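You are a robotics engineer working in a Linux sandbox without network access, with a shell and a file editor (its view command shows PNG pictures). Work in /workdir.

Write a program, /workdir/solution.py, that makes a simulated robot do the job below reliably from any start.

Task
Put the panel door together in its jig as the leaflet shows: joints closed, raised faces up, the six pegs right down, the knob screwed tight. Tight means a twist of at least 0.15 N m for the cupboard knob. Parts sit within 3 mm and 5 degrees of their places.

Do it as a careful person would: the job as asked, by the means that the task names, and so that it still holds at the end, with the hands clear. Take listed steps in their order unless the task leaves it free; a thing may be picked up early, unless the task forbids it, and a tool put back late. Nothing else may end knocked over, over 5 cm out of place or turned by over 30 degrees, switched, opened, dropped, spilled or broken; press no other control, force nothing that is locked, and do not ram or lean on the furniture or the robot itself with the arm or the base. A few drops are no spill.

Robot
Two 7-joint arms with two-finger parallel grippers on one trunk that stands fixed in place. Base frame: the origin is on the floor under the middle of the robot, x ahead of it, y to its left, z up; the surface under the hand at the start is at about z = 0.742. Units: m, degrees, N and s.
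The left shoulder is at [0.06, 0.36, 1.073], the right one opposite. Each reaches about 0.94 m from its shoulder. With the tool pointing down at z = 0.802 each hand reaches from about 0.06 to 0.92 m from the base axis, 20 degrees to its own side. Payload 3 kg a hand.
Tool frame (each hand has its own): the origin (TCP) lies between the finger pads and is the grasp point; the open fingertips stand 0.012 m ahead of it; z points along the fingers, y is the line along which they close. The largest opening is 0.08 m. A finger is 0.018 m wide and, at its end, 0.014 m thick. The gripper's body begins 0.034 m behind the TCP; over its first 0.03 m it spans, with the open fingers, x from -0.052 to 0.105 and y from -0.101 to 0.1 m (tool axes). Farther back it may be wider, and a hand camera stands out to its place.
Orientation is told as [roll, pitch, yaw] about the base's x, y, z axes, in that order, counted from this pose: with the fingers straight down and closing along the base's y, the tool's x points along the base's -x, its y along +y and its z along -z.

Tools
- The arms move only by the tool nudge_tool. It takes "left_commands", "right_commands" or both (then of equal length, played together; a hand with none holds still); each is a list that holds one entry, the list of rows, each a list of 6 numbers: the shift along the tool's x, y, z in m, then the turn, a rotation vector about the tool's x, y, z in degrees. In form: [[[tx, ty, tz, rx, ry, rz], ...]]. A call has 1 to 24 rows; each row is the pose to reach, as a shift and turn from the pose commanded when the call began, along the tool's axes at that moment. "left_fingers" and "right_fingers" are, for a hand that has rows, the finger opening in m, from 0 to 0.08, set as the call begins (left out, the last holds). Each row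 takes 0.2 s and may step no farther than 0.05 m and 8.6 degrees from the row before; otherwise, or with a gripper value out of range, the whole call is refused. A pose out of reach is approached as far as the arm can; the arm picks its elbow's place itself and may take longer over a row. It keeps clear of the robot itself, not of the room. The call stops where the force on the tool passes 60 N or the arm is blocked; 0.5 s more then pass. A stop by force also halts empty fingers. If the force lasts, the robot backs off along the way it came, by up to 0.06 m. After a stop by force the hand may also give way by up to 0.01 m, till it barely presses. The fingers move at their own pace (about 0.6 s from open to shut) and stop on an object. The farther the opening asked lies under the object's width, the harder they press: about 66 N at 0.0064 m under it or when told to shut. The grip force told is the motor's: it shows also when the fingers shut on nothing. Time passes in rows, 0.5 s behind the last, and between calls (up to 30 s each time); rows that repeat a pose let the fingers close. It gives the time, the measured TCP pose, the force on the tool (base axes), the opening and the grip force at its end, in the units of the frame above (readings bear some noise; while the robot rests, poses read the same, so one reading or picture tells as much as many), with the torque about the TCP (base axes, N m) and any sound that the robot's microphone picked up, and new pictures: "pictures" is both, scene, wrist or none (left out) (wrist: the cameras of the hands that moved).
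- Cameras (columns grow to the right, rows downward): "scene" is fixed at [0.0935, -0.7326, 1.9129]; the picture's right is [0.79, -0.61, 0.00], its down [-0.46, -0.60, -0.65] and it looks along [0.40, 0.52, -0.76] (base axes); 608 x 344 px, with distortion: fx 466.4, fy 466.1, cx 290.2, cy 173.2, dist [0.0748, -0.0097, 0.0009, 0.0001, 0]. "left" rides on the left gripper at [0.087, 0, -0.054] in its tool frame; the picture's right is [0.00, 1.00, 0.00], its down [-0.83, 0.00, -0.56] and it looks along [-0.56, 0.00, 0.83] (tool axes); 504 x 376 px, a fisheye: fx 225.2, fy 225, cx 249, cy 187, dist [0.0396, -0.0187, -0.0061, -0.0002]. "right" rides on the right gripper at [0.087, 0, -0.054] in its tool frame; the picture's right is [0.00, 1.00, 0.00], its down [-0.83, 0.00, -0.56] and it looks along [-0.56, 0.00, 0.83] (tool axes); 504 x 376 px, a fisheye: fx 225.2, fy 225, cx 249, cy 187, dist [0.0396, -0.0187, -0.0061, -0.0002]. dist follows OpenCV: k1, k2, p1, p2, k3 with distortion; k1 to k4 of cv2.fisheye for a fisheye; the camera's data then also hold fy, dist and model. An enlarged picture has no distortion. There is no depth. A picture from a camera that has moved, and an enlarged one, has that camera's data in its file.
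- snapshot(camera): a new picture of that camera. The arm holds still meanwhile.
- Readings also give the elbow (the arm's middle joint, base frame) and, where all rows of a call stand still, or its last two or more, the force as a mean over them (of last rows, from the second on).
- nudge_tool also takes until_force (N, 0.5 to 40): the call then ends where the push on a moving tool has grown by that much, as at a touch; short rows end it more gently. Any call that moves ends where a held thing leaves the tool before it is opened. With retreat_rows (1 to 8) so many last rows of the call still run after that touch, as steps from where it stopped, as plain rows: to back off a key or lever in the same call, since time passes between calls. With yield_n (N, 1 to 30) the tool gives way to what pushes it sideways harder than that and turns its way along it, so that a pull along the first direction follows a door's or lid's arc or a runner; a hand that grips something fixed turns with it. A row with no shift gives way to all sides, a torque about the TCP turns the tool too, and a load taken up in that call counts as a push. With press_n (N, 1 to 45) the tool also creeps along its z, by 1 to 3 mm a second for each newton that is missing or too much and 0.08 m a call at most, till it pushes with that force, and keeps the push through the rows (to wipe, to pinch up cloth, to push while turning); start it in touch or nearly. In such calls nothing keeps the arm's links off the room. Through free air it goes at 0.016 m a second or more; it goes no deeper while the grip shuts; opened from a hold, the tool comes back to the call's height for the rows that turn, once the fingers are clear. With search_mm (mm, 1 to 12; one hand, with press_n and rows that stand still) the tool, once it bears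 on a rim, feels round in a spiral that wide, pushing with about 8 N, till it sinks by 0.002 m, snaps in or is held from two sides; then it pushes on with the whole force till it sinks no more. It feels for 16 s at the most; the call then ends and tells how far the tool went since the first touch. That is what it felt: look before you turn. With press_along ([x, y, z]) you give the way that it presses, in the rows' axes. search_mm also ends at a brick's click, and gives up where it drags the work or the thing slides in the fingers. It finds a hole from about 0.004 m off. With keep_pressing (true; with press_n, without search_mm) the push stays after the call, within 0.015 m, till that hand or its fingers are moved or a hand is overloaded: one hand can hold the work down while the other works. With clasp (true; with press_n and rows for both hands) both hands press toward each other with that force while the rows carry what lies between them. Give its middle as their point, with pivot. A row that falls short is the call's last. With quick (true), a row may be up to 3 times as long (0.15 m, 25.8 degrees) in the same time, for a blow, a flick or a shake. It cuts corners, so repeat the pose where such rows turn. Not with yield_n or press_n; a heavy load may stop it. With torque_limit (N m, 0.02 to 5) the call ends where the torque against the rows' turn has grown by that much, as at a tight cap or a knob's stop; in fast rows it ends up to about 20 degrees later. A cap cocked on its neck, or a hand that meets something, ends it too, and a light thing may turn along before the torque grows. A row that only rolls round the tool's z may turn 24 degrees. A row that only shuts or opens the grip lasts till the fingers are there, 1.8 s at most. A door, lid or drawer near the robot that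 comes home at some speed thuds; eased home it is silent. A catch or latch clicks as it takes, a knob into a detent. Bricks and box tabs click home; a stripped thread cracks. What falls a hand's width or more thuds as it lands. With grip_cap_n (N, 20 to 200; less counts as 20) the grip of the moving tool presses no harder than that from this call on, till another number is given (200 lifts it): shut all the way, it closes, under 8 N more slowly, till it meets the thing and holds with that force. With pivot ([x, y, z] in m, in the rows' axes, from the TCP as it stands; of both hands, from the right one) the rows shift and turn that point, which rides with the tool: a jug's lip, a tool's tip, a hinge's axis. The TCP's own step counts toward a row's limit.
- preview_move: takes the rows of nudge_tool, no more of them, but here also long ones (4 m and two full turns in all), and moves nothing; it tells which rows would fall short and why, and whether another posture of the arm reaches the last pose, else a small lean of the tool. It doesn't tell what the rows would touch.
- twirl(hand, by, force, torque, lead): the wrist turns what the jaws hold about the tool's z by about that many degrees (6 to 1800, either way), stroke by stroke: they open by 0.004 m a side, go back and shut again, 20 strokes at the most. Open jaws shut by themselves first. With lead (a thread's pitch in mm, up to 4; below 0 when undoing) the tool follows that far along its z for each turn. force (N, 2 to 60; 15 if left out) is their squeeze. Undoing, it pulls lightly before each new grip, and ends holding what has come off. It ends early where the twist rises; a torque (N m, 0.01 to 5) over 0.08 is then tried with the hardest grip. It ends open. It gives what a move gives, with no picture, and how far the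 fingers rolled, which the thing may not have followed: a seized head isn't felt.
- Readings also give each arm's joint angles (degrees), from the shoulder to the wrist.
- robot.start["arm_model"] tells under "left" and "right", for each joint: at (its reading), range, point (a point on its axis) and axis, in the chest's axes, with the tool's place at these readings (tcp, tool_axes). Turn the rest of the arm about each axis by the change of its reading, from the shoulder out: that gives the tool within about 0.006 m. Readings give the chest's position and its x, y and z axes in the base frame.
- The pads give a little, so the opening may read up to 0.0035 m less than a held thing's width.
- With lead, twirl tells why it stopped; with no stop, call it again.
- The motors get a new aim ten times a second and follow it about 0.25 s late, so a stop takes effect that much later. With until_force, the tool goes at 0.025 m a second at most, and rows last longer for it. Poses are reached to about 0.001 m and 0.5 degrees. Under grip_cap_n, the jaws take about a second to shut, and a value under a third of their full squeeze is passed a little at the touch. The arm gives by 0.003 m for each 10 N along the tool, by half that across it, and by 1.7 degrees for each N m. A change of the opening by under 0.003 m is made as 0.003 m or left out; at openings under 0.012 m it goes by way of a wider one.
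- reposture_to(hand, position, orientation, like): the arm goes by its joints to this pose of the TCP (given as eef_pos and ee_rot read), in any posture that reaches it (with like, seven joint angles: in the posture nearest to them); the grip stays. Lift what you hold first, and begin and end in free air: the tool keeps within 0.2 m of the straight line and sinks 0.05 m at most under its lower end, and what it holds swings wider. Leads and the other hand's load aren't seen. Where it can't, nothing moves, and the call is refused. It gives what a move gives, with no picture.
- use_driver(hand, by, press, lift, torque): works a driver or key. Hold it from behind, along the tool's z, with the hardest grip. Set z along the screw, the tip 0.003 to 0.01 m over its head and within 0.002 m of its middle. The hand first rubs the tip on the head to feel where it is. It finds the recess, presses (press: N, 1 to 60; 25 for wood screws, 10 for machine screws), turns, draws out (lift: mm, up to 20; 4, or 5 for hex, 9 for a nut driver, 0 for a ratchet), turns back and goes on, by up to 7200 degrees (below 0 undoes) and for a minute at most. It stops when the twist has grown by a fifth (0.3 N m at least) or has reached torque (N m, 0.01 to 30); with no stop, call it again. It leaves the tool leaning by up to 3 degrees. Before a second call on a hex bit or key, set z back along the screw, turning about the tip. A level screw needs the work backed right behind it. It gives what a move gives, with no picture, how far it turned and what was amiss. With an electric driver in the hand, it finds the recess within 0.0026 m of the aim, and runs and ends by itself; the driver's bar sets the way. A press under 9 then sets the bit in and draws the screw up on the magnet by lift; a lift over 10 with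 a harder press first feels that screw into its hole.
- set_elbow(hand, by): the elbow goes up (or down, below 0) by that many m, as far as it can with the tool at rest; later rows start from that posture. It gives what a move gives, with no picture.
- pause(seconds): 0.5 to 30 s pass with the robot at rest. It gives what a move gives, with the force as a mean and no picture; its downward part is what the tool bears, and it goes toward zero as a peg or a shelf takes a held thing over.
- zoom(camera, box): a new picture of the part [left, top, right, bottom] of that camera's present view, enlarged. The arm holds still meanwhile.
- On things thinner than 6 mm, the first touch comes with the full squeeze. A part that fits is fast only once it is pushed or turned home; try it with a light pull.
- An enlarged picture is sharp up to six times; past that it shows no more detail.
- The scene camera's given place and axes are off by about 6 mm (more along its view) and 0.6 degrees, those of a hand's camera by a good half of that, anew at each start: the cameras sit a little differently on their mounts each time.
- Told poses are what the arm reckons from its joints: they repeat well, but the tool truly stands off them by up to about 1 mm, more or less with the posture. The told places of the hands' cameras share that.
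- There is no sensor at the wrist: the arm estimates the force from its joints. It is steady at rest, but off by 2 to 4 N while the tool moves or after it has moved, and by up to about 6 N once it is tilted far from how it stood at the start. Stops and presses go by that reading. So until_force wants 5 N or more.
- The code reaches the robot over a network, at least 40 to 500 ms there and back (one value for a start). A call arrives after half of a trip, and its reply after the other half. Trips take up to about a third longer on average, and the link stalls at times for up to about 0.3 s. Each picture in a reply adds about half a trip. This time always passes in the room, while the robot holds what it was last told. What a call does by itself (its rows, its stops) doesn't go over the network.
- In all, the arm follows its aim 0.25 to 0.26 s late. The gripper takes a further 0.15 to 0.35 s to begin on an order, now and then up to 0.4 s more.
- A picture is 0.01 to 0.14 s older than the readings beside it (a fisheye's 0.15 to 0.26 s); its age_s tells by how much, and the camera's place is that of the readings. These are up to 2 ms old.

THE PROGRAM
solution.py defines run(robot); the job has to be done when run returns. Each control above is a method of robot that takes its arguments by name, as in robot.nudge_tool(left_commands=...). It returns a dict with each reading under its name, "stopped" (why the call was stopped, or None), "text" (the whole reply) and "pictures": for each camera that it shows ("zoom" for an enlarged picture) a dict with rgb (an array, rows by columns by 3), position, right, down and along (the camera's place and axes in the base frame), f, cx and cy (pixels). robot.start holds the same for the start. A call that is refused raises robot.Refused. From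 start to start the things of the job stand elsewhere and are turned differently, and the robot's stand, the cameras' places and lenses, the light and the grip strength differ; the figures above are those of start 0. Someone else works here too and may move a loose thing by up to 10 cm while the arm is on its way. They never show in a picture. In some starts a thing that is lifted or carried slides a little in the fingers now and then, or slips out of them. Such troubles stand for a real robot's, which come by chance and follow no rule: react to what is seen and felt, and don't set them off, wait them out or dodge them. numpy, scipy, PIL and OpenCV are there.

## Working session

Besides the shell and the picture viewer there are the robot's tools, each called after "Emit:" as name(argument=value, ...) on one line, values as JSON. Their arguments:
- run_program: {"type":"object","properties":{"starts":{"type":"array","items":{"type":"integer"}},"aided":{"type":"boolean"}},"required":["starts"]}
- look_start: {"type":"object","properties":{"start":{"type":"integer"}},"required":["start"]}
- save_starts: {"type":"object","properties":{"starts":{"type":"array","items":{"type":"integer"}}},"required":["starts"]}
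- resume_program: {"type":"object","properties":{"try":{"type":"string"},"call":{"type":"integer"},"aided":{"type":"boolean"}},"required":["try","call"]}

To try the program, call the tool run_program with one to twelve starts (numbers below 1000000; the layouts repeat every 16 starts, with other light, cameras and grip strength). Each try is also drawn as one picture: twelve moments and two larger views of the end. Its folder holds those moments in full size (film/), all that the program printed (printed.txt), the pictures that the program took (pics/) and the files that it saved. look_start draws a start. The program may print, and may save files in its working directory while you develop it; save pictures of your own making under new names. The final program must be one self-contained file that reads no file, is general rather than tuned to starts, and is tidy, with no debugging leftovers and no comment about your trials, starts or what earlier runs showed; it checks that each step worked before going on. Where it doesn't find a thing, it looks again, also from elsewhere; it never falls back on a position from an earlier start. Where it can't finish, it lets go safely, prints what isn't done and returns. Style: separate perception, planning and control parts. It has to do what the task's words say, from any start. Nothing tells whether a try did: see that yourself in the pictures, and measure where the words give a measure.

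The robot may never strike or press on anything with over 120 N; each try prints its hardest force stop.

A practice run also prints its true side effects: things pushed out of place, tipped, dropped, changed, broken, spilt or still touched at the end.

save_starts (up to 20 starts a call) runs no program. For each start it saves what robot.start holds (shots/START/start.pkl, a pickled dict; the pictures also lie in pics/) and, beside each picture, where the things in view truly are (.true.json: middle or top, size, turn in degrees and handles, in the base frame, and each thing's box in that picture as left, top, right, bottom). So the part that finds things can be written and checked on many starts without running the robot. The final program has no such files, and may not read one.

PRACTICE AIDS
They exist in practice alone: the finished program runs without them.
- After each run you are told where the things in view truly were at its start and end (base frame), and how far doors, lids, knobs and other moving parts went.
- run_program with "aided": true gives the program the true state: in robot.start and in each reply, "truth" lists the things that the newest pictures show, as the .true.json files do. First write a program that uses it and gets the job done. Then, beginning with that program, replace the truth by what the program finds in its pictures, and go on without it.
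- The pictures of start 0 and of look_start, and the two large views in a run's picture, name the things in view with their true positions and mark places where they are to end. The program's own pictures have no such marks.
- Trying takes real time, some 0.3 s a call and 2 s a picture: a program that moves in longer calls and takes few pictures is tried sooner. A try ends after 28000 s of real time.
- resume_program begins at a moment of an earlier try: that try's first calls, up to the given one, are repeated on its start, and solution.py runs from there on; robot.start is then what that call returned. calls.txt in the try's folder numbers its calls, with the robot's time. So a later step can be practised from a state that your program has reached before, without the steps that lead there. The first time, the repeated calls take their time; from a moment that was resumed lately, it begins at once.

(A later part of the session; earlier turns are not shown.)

```bash
cd /workdir && cat src/g_job.py | head -520
```

```text
# ======================================================================================
# The job
# ======================================================================================

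ROUGH_BOARD_LEVEL = 0.754
PEG_STARTED = 8 * MM
TIGHT = 0.24
MOST_ACTIONS = 30
MOST_SETBACKS = 8


class Scout:
    """Moves the cameras about to find the jig and the parts."""

    def __init__(self, hands):
        self.hands = hands
        self.believed = []

    def take_stock(self):
        hands = self.hands
        bench = hands.bench = Bench(self.seek_jig())
        orbits = [view for arm in list(hands.arms) for view in self.calibrate(arm)]
        views = self.survey()
        bench.refit_jig(views, LEVEL)
        bench.loose = find_flat_parts(views, bench.jig, [s for s in bench.missing() if s not in TURNED], bench.scene())
        bench.refine_cameras([arm.camera for arm in hands.arms], views + orbits)
        bench.loose = []
        if bench.refit_jig(views, FLAT) < SURE:
            raise Setback("the hinge stile cannot be made out")
        bench.find_leaflet(views)
        bench.find_missing(views)
        return bench

    def seek_jig(self):
        for x, y in itertools.product((0.75, 0.6, 0.85), (0.1, 0.3, -0.1, -0.3)):
            point = np.array([x, y, ROUGH_BOARD_LEVEL])
            jig = find_jig(self.hands.look_at(point, 0.36, 0.25, 20, self.hands.nearest_first(point)), ROUGH_BOARD_LEVEL)
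            if jig:
                return jig
        raise Unfinished("the jig with the hinge stile is nowhere to be seen")

    def orbit(self, arm, thing):
        return list(plan_orbit(arm.reach, arm.lens, self.hands.room, thing.middle))

    def calibrate(self, arm):
        """Calibrates the arm's camera on a part that lies flat on the board, and gives the views."""
        jig = self.hands.bench.jig
        for y in (280, 100, 380, 200, 0):
            views = self.hands.look_at(jig.at(-150, y * arm.reach.sign)[:3, 3], 0.3, 0.2, arms=[arm])
            parts = [part for part in find_plain_parts(views, jig.level, RAILS + PANELS + MUNTINS)
                     if jig.board.distance(part.cloud).max() < 40 * MM and len(self.orbit(arm, part)) == len(ORBIT)]
            if parts:
                target = max(parts, key=lambda part: part.score + part.shape.radius - 0.5 * arm.short_of(part.pose))
                views = [self.hands.go(arm.reach, pose).look(target.middle, 0.1) for pose in self.orbit(arm, target)]
                if calibrate(arm.camera, target, [enlarged for _, enlarged in views]) > SURE:
                    return sum(views, [])
                arm.camera.correction = np.zeros(6)
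        raise Setback(f"the {arm.side} camera cannot be calibrated")

    def survey(self, shift=0):
        """Views of the whole board and its surroundings."""
        views = []
        for arm in list(self.hands.arms):
            stations = [(-215, 80), (-215, 260), (-215, 440), (-15, 440), (-15, 260), (-15, 80)]
            for x, y in stations:
                point = self.hands.bench.jig.at(x + shift, (y + shift) * arm.reach.sign)[:3, 3]
                views += self.hands.look_at(point, 0.27, 0.15, arms=[arm])
        return views

    def look_round(self, point):
        jig, views = self.hands.bench.jig, []
        point = np.array([*point[:2], jig.level])
        for x, y in ((-60, 70), (50, 50), (50, -50), (-60, -70)):
            station = point + (x * jig.inward + y * jig.leftward) * MM
            views += self.hands.look_at(station, 0.24, 0.14, arms=self.hands.nearest_first(point))
        return views

    def find_again(self, points):
        """Looks for the missing parts round these points, and then all over the board.

        Doubtful finds count only if nothing better turns up, and less so where one was believed before.
        """
        bench, doubtful = self.hands.bench, []
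        searches = [(self.look_round, point) for point in points] + [(self.survey, shift) for shift in (30, -30)]
        for search, where in searches:
            if bench.missing():
                views = search(where)
                bench.check(views)
                doubtful += [thing for thing in bench.find_missing(views) if thing.score < SURE]
                bench.loose = [thing for thing in bench.loose if thing not in doubtful]
        for thing in doubtful:
            thing.score -= 0.1 * sum(np.linalg.norm(thing.middle - spot) < 25 * MM for spot in self.believed)
        for thing in sorted(doubtful, key=lambda thing: -thing.score):
            bench.admit(thing)
        self.believed += [thing.middle for thing in doubtful if thing in bench.loose]

    def find_groove(self, rail):
        for side in (90, -90, 60, -60, 120, -120):
            if not rail.sides_known:
                views = self.hands.look_at(rail.middle, 0.2, 0.09, 45, yaws=[heading(rail.pose[:3, 0]) + side])
                if views:
                    self.confirm(rail, views)
                    self.hands.bench.find_groove(rail, views)
        if not rail.sides_known:
            raise Setback("the groove of an end rail cannot be made out")

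    def confirm(self, thing, views):
        """Makes sure that the thing and all else in the views lie where they are thought to."""
        gone = self.hands.bench.check(views, thing)
        if gone:
            self.find_again([lost.middle for lost in gone])
            raise Setback(f"the {gone[-1].shape.name} was not where it had been")


class Handler:
    """Takes, carries, sets down and pushes single things."""

    def __init__(self, hands, scout):
        self.hands, self.scout, self.bench = hands, scout, hands.bench

    def arrange(self, thing, goal, grasps=None):
        """Plans the thing's transfer to the goal, shifting it or its neighbours first if need be."""
        for _ in range(4):
            task = self.bench, self.hands.reaches, thing
            transfer = plan_transfer(*task, [goal], grasps)
            if transfer:
                return transfer
            relay = not hemmed_in(*task) and plan_relay(*task, goal, grasps)
            if relay:
                self.move(relay)
            else:
                self.make_room(thing)
        raise Setback(f"the {thing.shape.name} cannot be brought to its place", thing)

    def make_room(self, thing):
        task = self.bench, self.hands.reaches, thing
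        if transfer := plan_clearing(*task):
            return self.move(transfer)
        if shove := plan_shove(*task):
            self.push(shove)
        elif drag := plan_drag(*task, self.hands.arm.pose):
            self.drag(drag)
        else:
            raise Setback(f"the {thing.shape.name} cannot be got at", thing)
        thing.pose = settled(thing).pose

    def park(self, thing):
        transfer = plan_parking(self.bench, self.hands.reaches, thing)
        if transfer:
            self.move(transfer)
        else:
            self.make_room(thing)

    def move(self, transfer):
        thing = transfer.thing
        self.grip(transfer)
        self.set_down(transfer)
        if thing.tilt > 1 and thing.shape not in TURNED:
            self.bench.loose.remove(thing)
            self.scout.find_again([thing.middle])

    def straddle(self, transfer):
        """Looks at the thing once more and lowers the open fingers round it; gives the tool's pose."""
        thing = transfer.thing
        arm = self.hands.go(transfer.reach, shifted(thing.pose @ transfer.grasp.pose, UP * HOVER), transfer.opening)
        self.scout.confirm(thing, arm.look(thing.middle, thing.shape.radius + 15 * MM))
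        tool = thing.pose @ transfer.grasp.pose
        arm.glide(backed_off(tool, 25 * MM if thing.shape in TURNED else 40 * MM))
        to_the_floor = 3 * MM if thing.shape is PEG and thing.toppled else 0.0
        if arm.feel(shifted(tool, -UP * to_the_floor)) and arm.above(tool) > 3 * MM:
            self.bench.failed_holds.append(tool)
            raise Setback(f"the fingers met something beside the {thing.shape.name}", thing)
        return tool

    def grip(self, transfer):
        """Takes hold of the thing. On a peg the fingers shut from close by, so that they meet it gently."""
        thing, tool, arm = transfer.thing, self.straddle(transfer), self.hands.arm
        if thing.shape is PEG:
            arm.set_fingers(transfer.grasp.width + 3.5 * MM)
        arm.set_fingers(0.0)
        if not -4.5 * MM < arm.opening - transfer.grasp.width < 2.5 * MM:
            self.bench.failed_holds.append(tool)
            arm.set_fingers(transfer.opening)
            raise Setback(f"the fingers did not close on the {thing.shape.name}", thing)
        self.bench.loose.remove(thing)
        missed_by = apply(inverse(arm.pose), tool[:3, 3]) * [1, 0, 1]
        arm.load = Thing(thing.shape, shifted(inverse(transfer.grasp.pose), missed_by))
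        arm.hold = Hold(tool, arm.opening, transfer.opening)

    def bring(self, transfer, height):
        """Carries the load to this height over its goal; gives the tool's pose at the goal."""
        tool = transfer.goal @ transfer.grasp.pose
        self.hands.arm.step(UP * 25 * MM)
        self.hands.go(transfer.reach, shifted(tool, UP * height))
        return tool

    def look_at_load(self):
        """Measures how a peg or knob hangs in the fingers; gives the views."""
        arm = self.hands.arm
        views = arm.look(arm.held.middle - UP * 10 * MM, arm.load.shape.radius + 25 * MM)
        arm.load.pose = inverse(arm.pose) @ refit_in_hand(arm.held, arm.pose, views, self.bench.scene()).pose
        return views

    def set_down(self, transfer):
        tool, arm = self.bring(transfer, 27 * MM), self.hands.arm
        if transfer.thing.shape in TURNED and transfer.goal[2, 2] > 0.9:
            self.look_at_load()
            tool = transfer.goal @ inverse(arm.load.pose)
            arm.glide(shifted(tool, UP * 20 * MM))
        if arm.feel(shifted(tool, -UP * MM)) and arm.above(tool) > 9 * MM and transfer.thing.shape is PEG:
            arm.search_down(8, 4)
        if arm.above(tool) > 9 * MM:
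            raise Setback(f"the {transfer.thing.shape.name} met something as it was set down")
        self.let_go(transfer.thing, transfer.goal)

    def release(self):
        arm = self.hands.arm
        clearance, arm.load = 30 * MM if arm.hold.width < 10 * MM else 50 * MM, None
        arm.set_fingers(arm.hold.opening)
        arm.glide(backed_off(arm.aim, clearance))

    def let_go(self, thing, pose):
        thing.pose = pose
        self.bench.loose.append(thing)
        self.release()

    def put_back(self):
        """Returns what the hand holds to where it was taken from, where it has to be looked for anew."""
        arm = self.hands.arm
        self.hands.travel(arm, shifted(arm.hold.tool, UP * 35 * MM))
        if arm.feel(arm.hold.tool) and arm.above(arm.hold.tool) > 9 * MM and arm.load.shape is PEG:
            arm.search_down(8, 6)
        self.release()

    def push(self, push, overrun=0.0):
        """Pushes no harder than the loose board bears, in a few goes if the thing is stiff."""
        behind, end = (shifted(push.start, push.direction * distance) for distance in (-RUN_UP, push.length + overrun))
        arm = self.hands.go(push.reach, shifted(behind, UP * 45 * MM), push.opening)
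        arm.glide(shifted(behind, UP * 25 * MM))
        if arm.feel(behind) and arm.above(behind) > 3 * MM:
            raise Setback(f"the fingers met something behind the {push.thing.shape.name}", push.thing)
        for force in (7, 8, 9):
            if not arm.feel(end, force) or arm.short_of(end) < overrun + MM:
                break
        travelled = (arm.pose - push.start)[:3, 3] @ push.direction
        push.thing.pose = shifted(push.thing.pose, push.direction * np.clip(travelled, 0, push.length))
        arm.step(-push.direction * 6 * MM)
        arm.step(UP * 50 * MM)

    def touch(self, press):
        """Lowers the shut fingertips onto a thing; gives the arm."""
        arm = self.hands.go(press.reach, shifted(press.start, UP * 25 * MM))
        arm.set_fingers(0.0)
        if not arm.feel(shifted(press.start, -UP * 7 * MM)):
            raise Setback(f"the fingertips did not meet the {press.thing.shape.name}", press.thing)
        return arm

    def drag(self, press):
        arm = self.touch(press)
        arm.drag(TOUCH, press.shift)
        press.thing.pose = shifted(press.thing.pose, press.shift)
        arm.step(UP * 40 * MM)

    def recover(self, setback):
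        """Frees the hand, takes it out of the way, and looks for what is in doubt."""
        arm = self.hands.arm
        spots = [arm.pose[:3, 3]]
        if setback.doubtful in self.bench.loose:
            self.bench.loose.remove(setback.doubtful)
            spots = [setback.doubtful.middle]
        self.hands.withdraw()
        if arm.load:
            self.put_back()
            spots.append(arm.hold.tool[:3, 3])
        self.scout.find_again(spots)


def gap_allowed(pushes):
    """A gap that shows after several pushes is ever more likely to be an error of measurement."""
    return min(1.3 + 0.3 * pushes, 2.5) * MM


class Fitter:
    """Puts the door together, one place at a time, going by what is known of the bench."""

    def __init__(self, handler):
        self.handler = handler
        self.hands, self.scout, self.bench = handler.hands, handler.scout, handler.bench
        self.pushes = Counter()
        self.squarings = 0
        self.square = False

    @property
    def jig(self):
        return self.bench.jig

    def advance(self):
        """Does the next thing that brings one of the open places nearer to being filled."""
        places = self.bench.open_places()
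        pairs = [(place, thing) for place in places for thing in self.bench.loose if thing.shape is place.shape]
        if not pairs:
            raise Setback(f"no {places[0].shape.name} is in sight")
        place, thing = min(pairs, key=lambda pair: self.effort(*pair))
        if in_the_way := things_in_the_way(self.bench, place, thing):
            self.handler.park(in_the_way[0])
        elif place.shape is PEG:
            (self.press_peg if self.started(thing, place) else self.start_peg)(thing, place)
        elif place.shape is KNOB:
            (self.tighten_knob if self.started(thing, place) else self.start_knob)(thing, place)
        elif thing.toppled:
            self.handler.park(thing)
        elif not thing.sides_known:
            self.scout.find_groove(thing)
        else:
            (self.push_home if self.lined_up(thing, place) else self.line_up)(thing, place)

    def effort(self, place, thing):
        distance = np.linalg.norm(thing.middle - self.jig.at(place.start or place.x, place.y)[:3, 3])
        if thing.shape is PEG:
            return distance + thing.toppled + 2 * PLACES.index(place)
        return distance + len(things_in_the_way(self.bench, place, thing))

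    def record(self, thing, place):
        self.bench.loose.remove(thing)
        self.bench.fitted[place] = thing

    # ---------------------------------------------------------------- the flat parts

    def lane(self, place):
        """The y at which a flat part has to be slid in, going by the parts that take it."""
        if place.shape in RAILS:
            return place.y
        rails = [rail for rail in RAIL_PLACES if place.shape is KNOB_STILE or abs(rail.y - place.y) < 90]
        return place.y + np.mean([self.rail_end(self.bench.fitted[rail]) - rail.y for rail in rails])

    def rail_end(self, rail):
        ends = self.jig.local(apply(rail.pose, np.array([[-70, 0, 0], [70, 0, 0]]) * MM))
        return ends[ends[:, 0].argmin(), 1]

    def offset(self, thing, place):
        """How many millimetres a flat part is from its place along and across its lane, and how it is turned."""
        x, y, _ = self.jig.local(thing.pose[:3, 3])
        yaw = heading(thing.pose[:3, 0]) - heading(self.jig.inward) - place.yaw
        return x - place.x, y - self.lane(place), wrapped(2 * yaw) / 2 if thing.shape.reversible else wrapped(yaw)

    def way_home(self, thing, place):
        return max(-self.offset(thing, place)[0], 0) * MM

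    def widest_gap(self, thing, place):
        along, _, yaw = self.offset(thing, place)
        return -along * MM + abs(yaw) * DEG * thing.shape.size[1] / 2

    def lined_up(self, thing, place):
        along, across, yaw = self.offset(thing, place)
        flat = thing.tilt < 1 and thing.pose[2, 3] < self.jig.level + 2 * MM
        slack = min(1 + 0.4 * self.bench.tries[place], 2.6)
        return flat and along > place.start - place.x - 6 and max(abs(across), abs(yaw)) < slack

    def inspect(self, thing, place):
        views = self.hands.look_at(self.jig.at(-85, 0.7 * place.y)[:3, 3], 0.25, 0.16)
        self.bench.follow_board(views)
        for rail in RAIL_PLACES:
            if rail in self.bench.fitted:
                self.bench.refit(self.bench.fitted[rail], views)
        self.scout.confirm(thing, views)

    def line_up(self, thing, place):
        """Sets the part down at the start of its lane; one that is stuck in the lane is drawn back first."""
        transfer = self.handler.arrange(thing, self.jig.at(place.start, self.lane(place), yaw=place.yaw))
        self.handler.grip(transfer)
        along, across, _ = self.offset(thing, place)
        entered = place.x + along - place.start
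        if self.bench.tries[place] and abs(across) < 6 and entered > 3:
            self.hands.arm.feel(shifted(self.hands.arm.aim, -self.jig.inward * entered * MM), 2 * TOUCH)
        self.handler.set_down(transfer)
        self.bench.tries[place] += 1
        self.inspect(thing, place)

    def push(self, thing, direction, length, opening, overrun, aside=0 * UP):
        push = plan_push(self.bench, self.hands.reaches, thing, direction, length, opening, aside)
        if push is None:
            raise Setback(f"there is no room to push the {thing.shape.name}", thing)
        self.handler.push(push, overrun)

    def push_home(self, thing, place):
        overrun = min(0.5 + self.pushes[place], 2.5) * MM if thing.shape in PANELS + MUNTINS else 2.5 * MM
        self.push(thing, self.jig.inward, self.way_home(thing, place), pusher_opening(thing.shape), overrun)
        self.pushes[place] += 1
        self.inspect(thing, place)
        along, across, yaw = self.offset(thing, place)
        if self.widest_gap(thing, place) > gap_allowed(self.pushes[place]) or max(along, abs(across)) > 8 or abs(yaw) > 2.9:
            raise Setback(f"the {thing.shape.name} did not go home")
        self.record(thing, place)

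    # ---------------------------------------------------------------- the pegs and the knob

    def started(self, thing, place):
        return thing.tilt < 9 and np.linalg.norm((thing.pose - self.bench.seat(place))[:2, 3]) < 5 * MM

    def offer(self, thing, place, started, height, grasps=None):
        """Takes the thing and looks at it over its seat; gives its pose in that seat."""
        transfer = self.handler.arrange(thing, shifted(self.bench.seat(place), UP * started), grasps)
        self.handler.grip(transfer)
        self.bench.tries[place] += 1
        self.handler.bring(transfer, height - started)
        self.bench.refit(self.bench.stile_of(place), self.handler.look_at_load(), self.hands.arm.held)
        return frame(self.bench.seat(place)[:3, 3], transfer.goal[:3, :3])

    def start_peg(self, peg, place):
        """The camera tells the direction of the peg's tip; a touch beside the hole also tells its distance."""
        seated, arm = self.offer(peg, place, PEG_STARTED, 36 * MM), self.hands.arm
        for _ in range(3):
            tool = seated @ inverse(arm.load.pose)
            arm.glide(shifted(tool, UP * 29 * MM))
            arm.feel(shifted(tool, UP * PEG_STARTED))
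            touched = arm.above(tool)
            if touched > 28 * MM:
                break
            if touched > 13 * MM:
                arm.search_down(10, 4)
            if PEG_STARTED + 1.5 * MM < arm.above(tool) < 16 * MM:
                self.draw_joint(place, tool)
            if arm.above(tool) < max(13 * MM, touched - 8 * MM):
                return self.handler.let_go(peg, shifted(self.bench.seat(place), UP * PEG_STARTED))
            sight = arm.load.pose[:3, 3] - arm.lens
            lower = np.clip(touched - HINGE_STILE.height, -6 * MM, 6 * MM)
            arm.load.pose = shifted(arm.load.pose, -sight * lower / (arm.pose[2, :3] @ sight))
            arm.step(UP * 9 * MM)
        raise Setback("a peg did not find its hole")

    def draw_joint(self, place, tool):
        """A peg stops on a tenon that is not home: draws the stile onto the rail with the peg, and goes on down."""
        arm = self.hands.arm
        arm.step(UP * 2.5 * MM)
        arm.feel(shifted(arm.aim, -np.sign(place.x) * self.jig.inward * 3.5 * MM))
        arm.feel(shifted(arm.aim, UP * (PEG_STARTED - 2 * MM - arm.above(tool))), 2 * TOUCH)

    def press_peg(self, peg, place):
        """Presses the peg right down with the fingertips, which also tells how high it stands."""
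        head = apply(self.bench.seat(place), UP * PEG.height)
        press = plan_press(self.bench, self.hands.reaches, peg, head, self.hands.arm.pose)
        if press is None:
            raise Setback("there is no room to press a peg")
        arm = self.handler.touch(press)
        for force in (20, 42):
            if arm.above(press.start) > 0.7 * MM:
                arm.press_down(force)
        proud = arm.above(press.start)
        peg.pose = shifted(self.bench.seat(place), UP * max(proud, 0))
        arm.step(UP * 25 * MM)
        if proud < -5 * MM:
            raise Setback("the fingertips slid off a peg", peg)
        if proud > 2.2 * MM:
            self.handler.park(peg)
            self.measure_door()
            self.push_shut(0.0, place.y)
            raise Setback("a peg does not go right down")
        self.record(peg, place)

    def start_knob(self, knob, place):
        """Sets the knob on its screw and gives it two turns. One that has caught sinks, or drags the door."""
        seated, arm = self.offer(knob, place, THREAD_LENGTH, 31 * MM, list(upright_grasps(KNOB, [0]))), self.hands.arm
        tool = seated @ inverse(arm.load.pose)
        arm.glide(shifted(tool, UP * 18 * MM))
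        arm.feel(tool)
        if arm.above(tool) > THREAD_LENGTH + 1.7 * MM:
            touched = arm.pose
            arm.search_down(8, 4)
            if arm.above(touched) > -1.7 * MM and arm.short_of(touched) < 5.5 * MM:
                raise Setback("the knob did not find its screw")
            arm.feel(shifted(tool, UP * arm.above(tool)), 2 * TOUCH)
        elif arm.above(tool) < 2.5 * MM:
            raise Setback("the knob came down beside its screw")
        arm.load = None
        self.turn_knob(arm.aim, 2)
        self.handler.let_go(knob, shifted(self.bench.seat(place), UP * (THREAD_LENGTH - 2 * THREAD_PITCH)))
        self.knob_height(knob, place)

    def turn_knob(self, tool, turns):
        """Tells whether the knob came tight within so many turns."""
        for _ in range(turns):
            self.hands.arm.feel(tool)
            if self.hands.arm.screw(THREAD_PITCH, TIGHT):
                return True
        return False

    def knob_height(self, knob, place):
        views = self.hands.look_at(knob.middle, 0.2, 0.1, 50)
        self.bench.follow_door(views)
        height = self.bench.refit_height(knob, place, views)
        if height is None:
            raise Setback("the knob is not on its screw", knob)
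        return height

    def tighten_knob(self, knob, place):
        hold = plan_transfer(self.bench, self.hands.reaches, knob, [knob.pose], list(upright_grasps(KNOB, [0])))
        if hold is None:
            raise Setback("there is no room to turn the knob")
        tool = self.handler.straddle(hold)
        tight = self.turn_knob(shifted(tool, UP * ((self.bench.seat(place) - knob.pose)[2, 3] + MM)), 9)
        self.hands.arm.step(UP * 40 * MM)
        if self.knob_height(knob, place) > 2 * MM or not tight:
            raise Setback("the knob does not come down tight")
        self.record(knob, place)

    # ---------------------------------------------------------------- the whole door

    def measure_door(self):
        """How far the knob stile has come away from its place, and how far it is racked to the left."""
        if not self.bench.follow_door(self.hands.look_at(self.jig.at(-58, 0)[:3, 3], 0.29, 0.2)):
            raise Setback("the door cannot be made out")
        stile = self.bench.fitted[STILE_PLACE]
        return self.widest_gap(stile, STILE_PLACE), apply(inverse(self.bench.hinge.pose), stile.pose[:3, 3])[1]

    def push_shut(self, opening, y=0):
        stile = self.bench.fitted[STILE_PLACE]
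        self.push(stile, self.jig.inward, self.way_home(stile, STILE_PLACE), opening, 3 * MM, self.jig.leftward * y * MM)

    def square_up(self):
        """Pegs and knob loosen and rack the door a little: pushes it square, shut and back against the fence."""
```

```bash
cd /workdir && sed -n 835,945p solution.py; grep -n "def open_ground" -A8 solution.py
```

```text
        sharp, soft, wide = (cv2.GaussianBlur(brown, (0, 0), spread) for spread in (0.7, 3, 9))
        score = (sharp + 0.3 * soft - 0.8 * wide) * jig.open_ground(points).astype(np.float32)
        for cell in peaks(score, 0.5 if height > 10 else 0.4, 25):
            if all(np.hypot(*(points[cell] - other)[:2]) > 7 * MM for other in given):
                given.append(points[cell])
                yield points[cell]


def surface_under(point, jig, scene):
    """The height of the highest face on which something can lie at this point."""
    column = np.array([*point[:2], jig.level]) + UP * np.arange(-12, 41)[:, None] * MM
    solid = np.any([thing.distance(column) < 0.5 * MM for thing in [jig.board, *scene] if thing.shape not in TURNED], 0)
    return column[solid, 2].max(initial=column[0, 2])


def leaning_poses(spot, ground):
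    """Poses of a peg that passes through the spot and leans in a hole or against an edge."""
    for yaw, tilt in itertools.product(range(0, 360, 30), (15, 45, 65, 115, 135)):
        rotation = yawed(yaw) @ turn([0, tilt * DEG, 0])
        foot = ground - (PEG.cloud @ rotation[2]).min()
        along = np.clip((spot[2] - foot) / rotation[2, 2], 5 * MM, PEG.height - 5 * MM)
        yield frame([*(spot - along * rotation[:, 2])[:2], foot], rotation)


def turned_fits(shape, spot, surface, jig, maps, views, scene, freedom):
    """The peg or knob as it may stand, lie or lean at this spot, scored by its outline and its colour."""
    near = {view: maps[view] for view in best_views(maps, spot, 4)}
    foot = frame([*spot[:2], jig.ground(spot)]) if shape is PEG else surface
    upright = [shifted(foot, np.array([x, y, 0]) * MM) for x in (-5, 0, 5) for y in (-5, 0, 5)]
    lying = [surface @ frame(rotation=yawed(yaw)) @ frame([slide * MM, 0, 0]) @ on_side(shape)
             for yaw in range(0, 360, 20) for slide in range(-18, 19, 6)]
    leaning = list(leaning_poses(spot, jig.ground(spot))) if shape is PEG else []
    for poses, count, free, doubt in ((upright, 1, freedom, 0), (lying, 4, freedom, 0), (leaning, 4, FREE, 0.1)):
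        matches = [colour_match(Thing(shape, pose), near) for pose in poses]
        if max(matches, default=0) > 0.35 + doubt:
            thing = best_fit(shape, [poses[index] for index in np.argsort(matches)[-count:]], views, scene, free)
            thing.score = np.sqrt(thing.score * max(colour_match(thing, near), 0)) - doubt
            parts = [other for other in scene if other not in jig.fixtures]
            resting = surface_under(thing.middle, jig, parts) - 6 * MM < thing.foot[2] < surface[2, 3] + 11 * MM
            if resting and jig.open_ground(thing.middle):
                yield thing


def find_turned_parts(views, jig, wanted, scene):
    """Looks for the wanted pegs and the knob, first beside the flat parts and then perched on them.

    The shaded rims of the panels look much like pegs, so they come last and a find counts for less there.
    """
    wanted, found, doubtful = list(wanted), [], []

    def claim(floor):
        for thing in sorted(doubtful, key=lambda thing: -thing.score):
            if thing.score > floor and thing.shape in wanted and not overlaps(thing, found):
                wanted.remove(thing.shape)
                found.append(thing)

    frame_parts = (*STILES, *RAILS, *MUNTINS)
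    for perches, doubt in (((), 0.0), (frame_parts, 0.02), ((*frame_parts, *PANELS), 0.21)):
        known = [thing for thing in scene + found if thing.shape in TURNED or len(thing.shape.samples) and thing.shape not in perches]
        maps = {view: brown_map(view, jig.level, known) for view in views if view.fisheye and wanted}
        for spot in brown_spots(maps, jig, (25, 42) if perches else (31, 19, 6, -6)):
            surface = frame([*spot[:2], surface_under(spot, jig, scene if perches else jig.fixtures)])
            if all(thing.distance(spot[None])[0] > 8 * MM for thing in found) and spot[2] < surface[2, 3] + 45 * MM:
                for shape in dict.fromkeys(wanted):
                    for thing in turned_fits(shape, spot, surface, jig, maps, views, scene, LEVEL if perches else FLAT):
                        thing.score -= doubt
                        doubtful.append(thing)
                claim(SURE)
    claim(LIKELY)
    return found


def unlike_panel(points, field, views, scene):
    """For each point, how surely it is both darker than the panel's field and of another hue."""
    total, weights = np.zeros(len(points)), 0.2
    for view in views:
        if view.shows(field).mean() > 0.6:
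            own, usual = (np.log(view.colours(view.project(spots.reshape(3, -1, 3))).reshape(-1, 3) + 4) for spots in (points, field))
            change = own - np.median(usual, 0)
            weight = view.shows(points, scene) * ramp(unit(view.eye - points)[:, 2], 0.7, 0.95)
            total += weight * ramp(np.abs(change[:, 1] - change[:, 0]), 0.04, 0.13) * ramp(-change[:, 0], 0.15, 0.35)
            weights += weight
    return total / weights


def find_peg_on_panels(views, jig, scene):
    """A peg that lies on one of the door's panels or in its shaded rim, which is never a sure find; or None."""
    stripes = np.array([(-3, y, z) for y in (-2.2, 0, 2.2) for z in range(3, 38, 5)]) * MM
    upright = [thing for thing in scene if thing.shape in TURNED]
    options = []
    for place in PANEL_PLACES:
        centre, (half_x, half_y) = jig.at(place.x, place.y), place.shape.size[:2] / 2 - 10 * MM
        spots = itertools.product(np.linspace(-half_x, half_x, 19), np.linspace(-half_y, half_y, 23), range(0, 180, 30))
        poses = [centre @ frame([x, y, 15.5 * MM], yawed(yaw)) @ on_side(PEG) for x, y, yaw in spots]
        field = apply(centre, np.array(list(itertools.product((-8, 0, 8), (-15, 0, 15), [20]))) * MM)
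        unlike = unlike_panel(np.vstack([apply(pose, stripes) for pose in poses]), field, best_views(views, field[4]), upright)
        options += zip(unlike.reshape(len(poses), 3, -1).min(1).mean(1), poses)
    options.sort(key=lambda option: -option[0])
    if options[0][0] < LIKELY:
        return None
    starts = [turned_about(pose, apply(pose, PEG.middle), UP * yaw) for _, pose in options[:5] for yaw in (0, np.pi)]
    peg = best_fit(PEG, starts, views, scene, 0.2 * LEVEL)
    peg.score = np.interp(peg.score + options[0][0] - LIKELY, (0, 0.55, 1.6), (0, 0.55, SURE))
    return peg


# ======================================================================================
# Perception: keeping track of the work
# ======================================================================================

HALF_TURN = frame(rotation=yawed(180))
359:    def open_ground(self, points):
360-        """Whether a loose thing can lie at these points: on the table and not under the leaflet."""
361-        x, y, _ = np.moveaxis(self.local(points), -1, 0)
362-        return (x > -300) & (np.abs(y) < 580) & (x < np.where(np.abs(y) < 160, 70, 220))
363-
364-
365-# Where a part belongs in the jig and, for a flat one, the x from which it is slid home.
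366-Place = namedtuple("Place", "shape x y z yaw start", defaults=(0, 0, None))
367-
```

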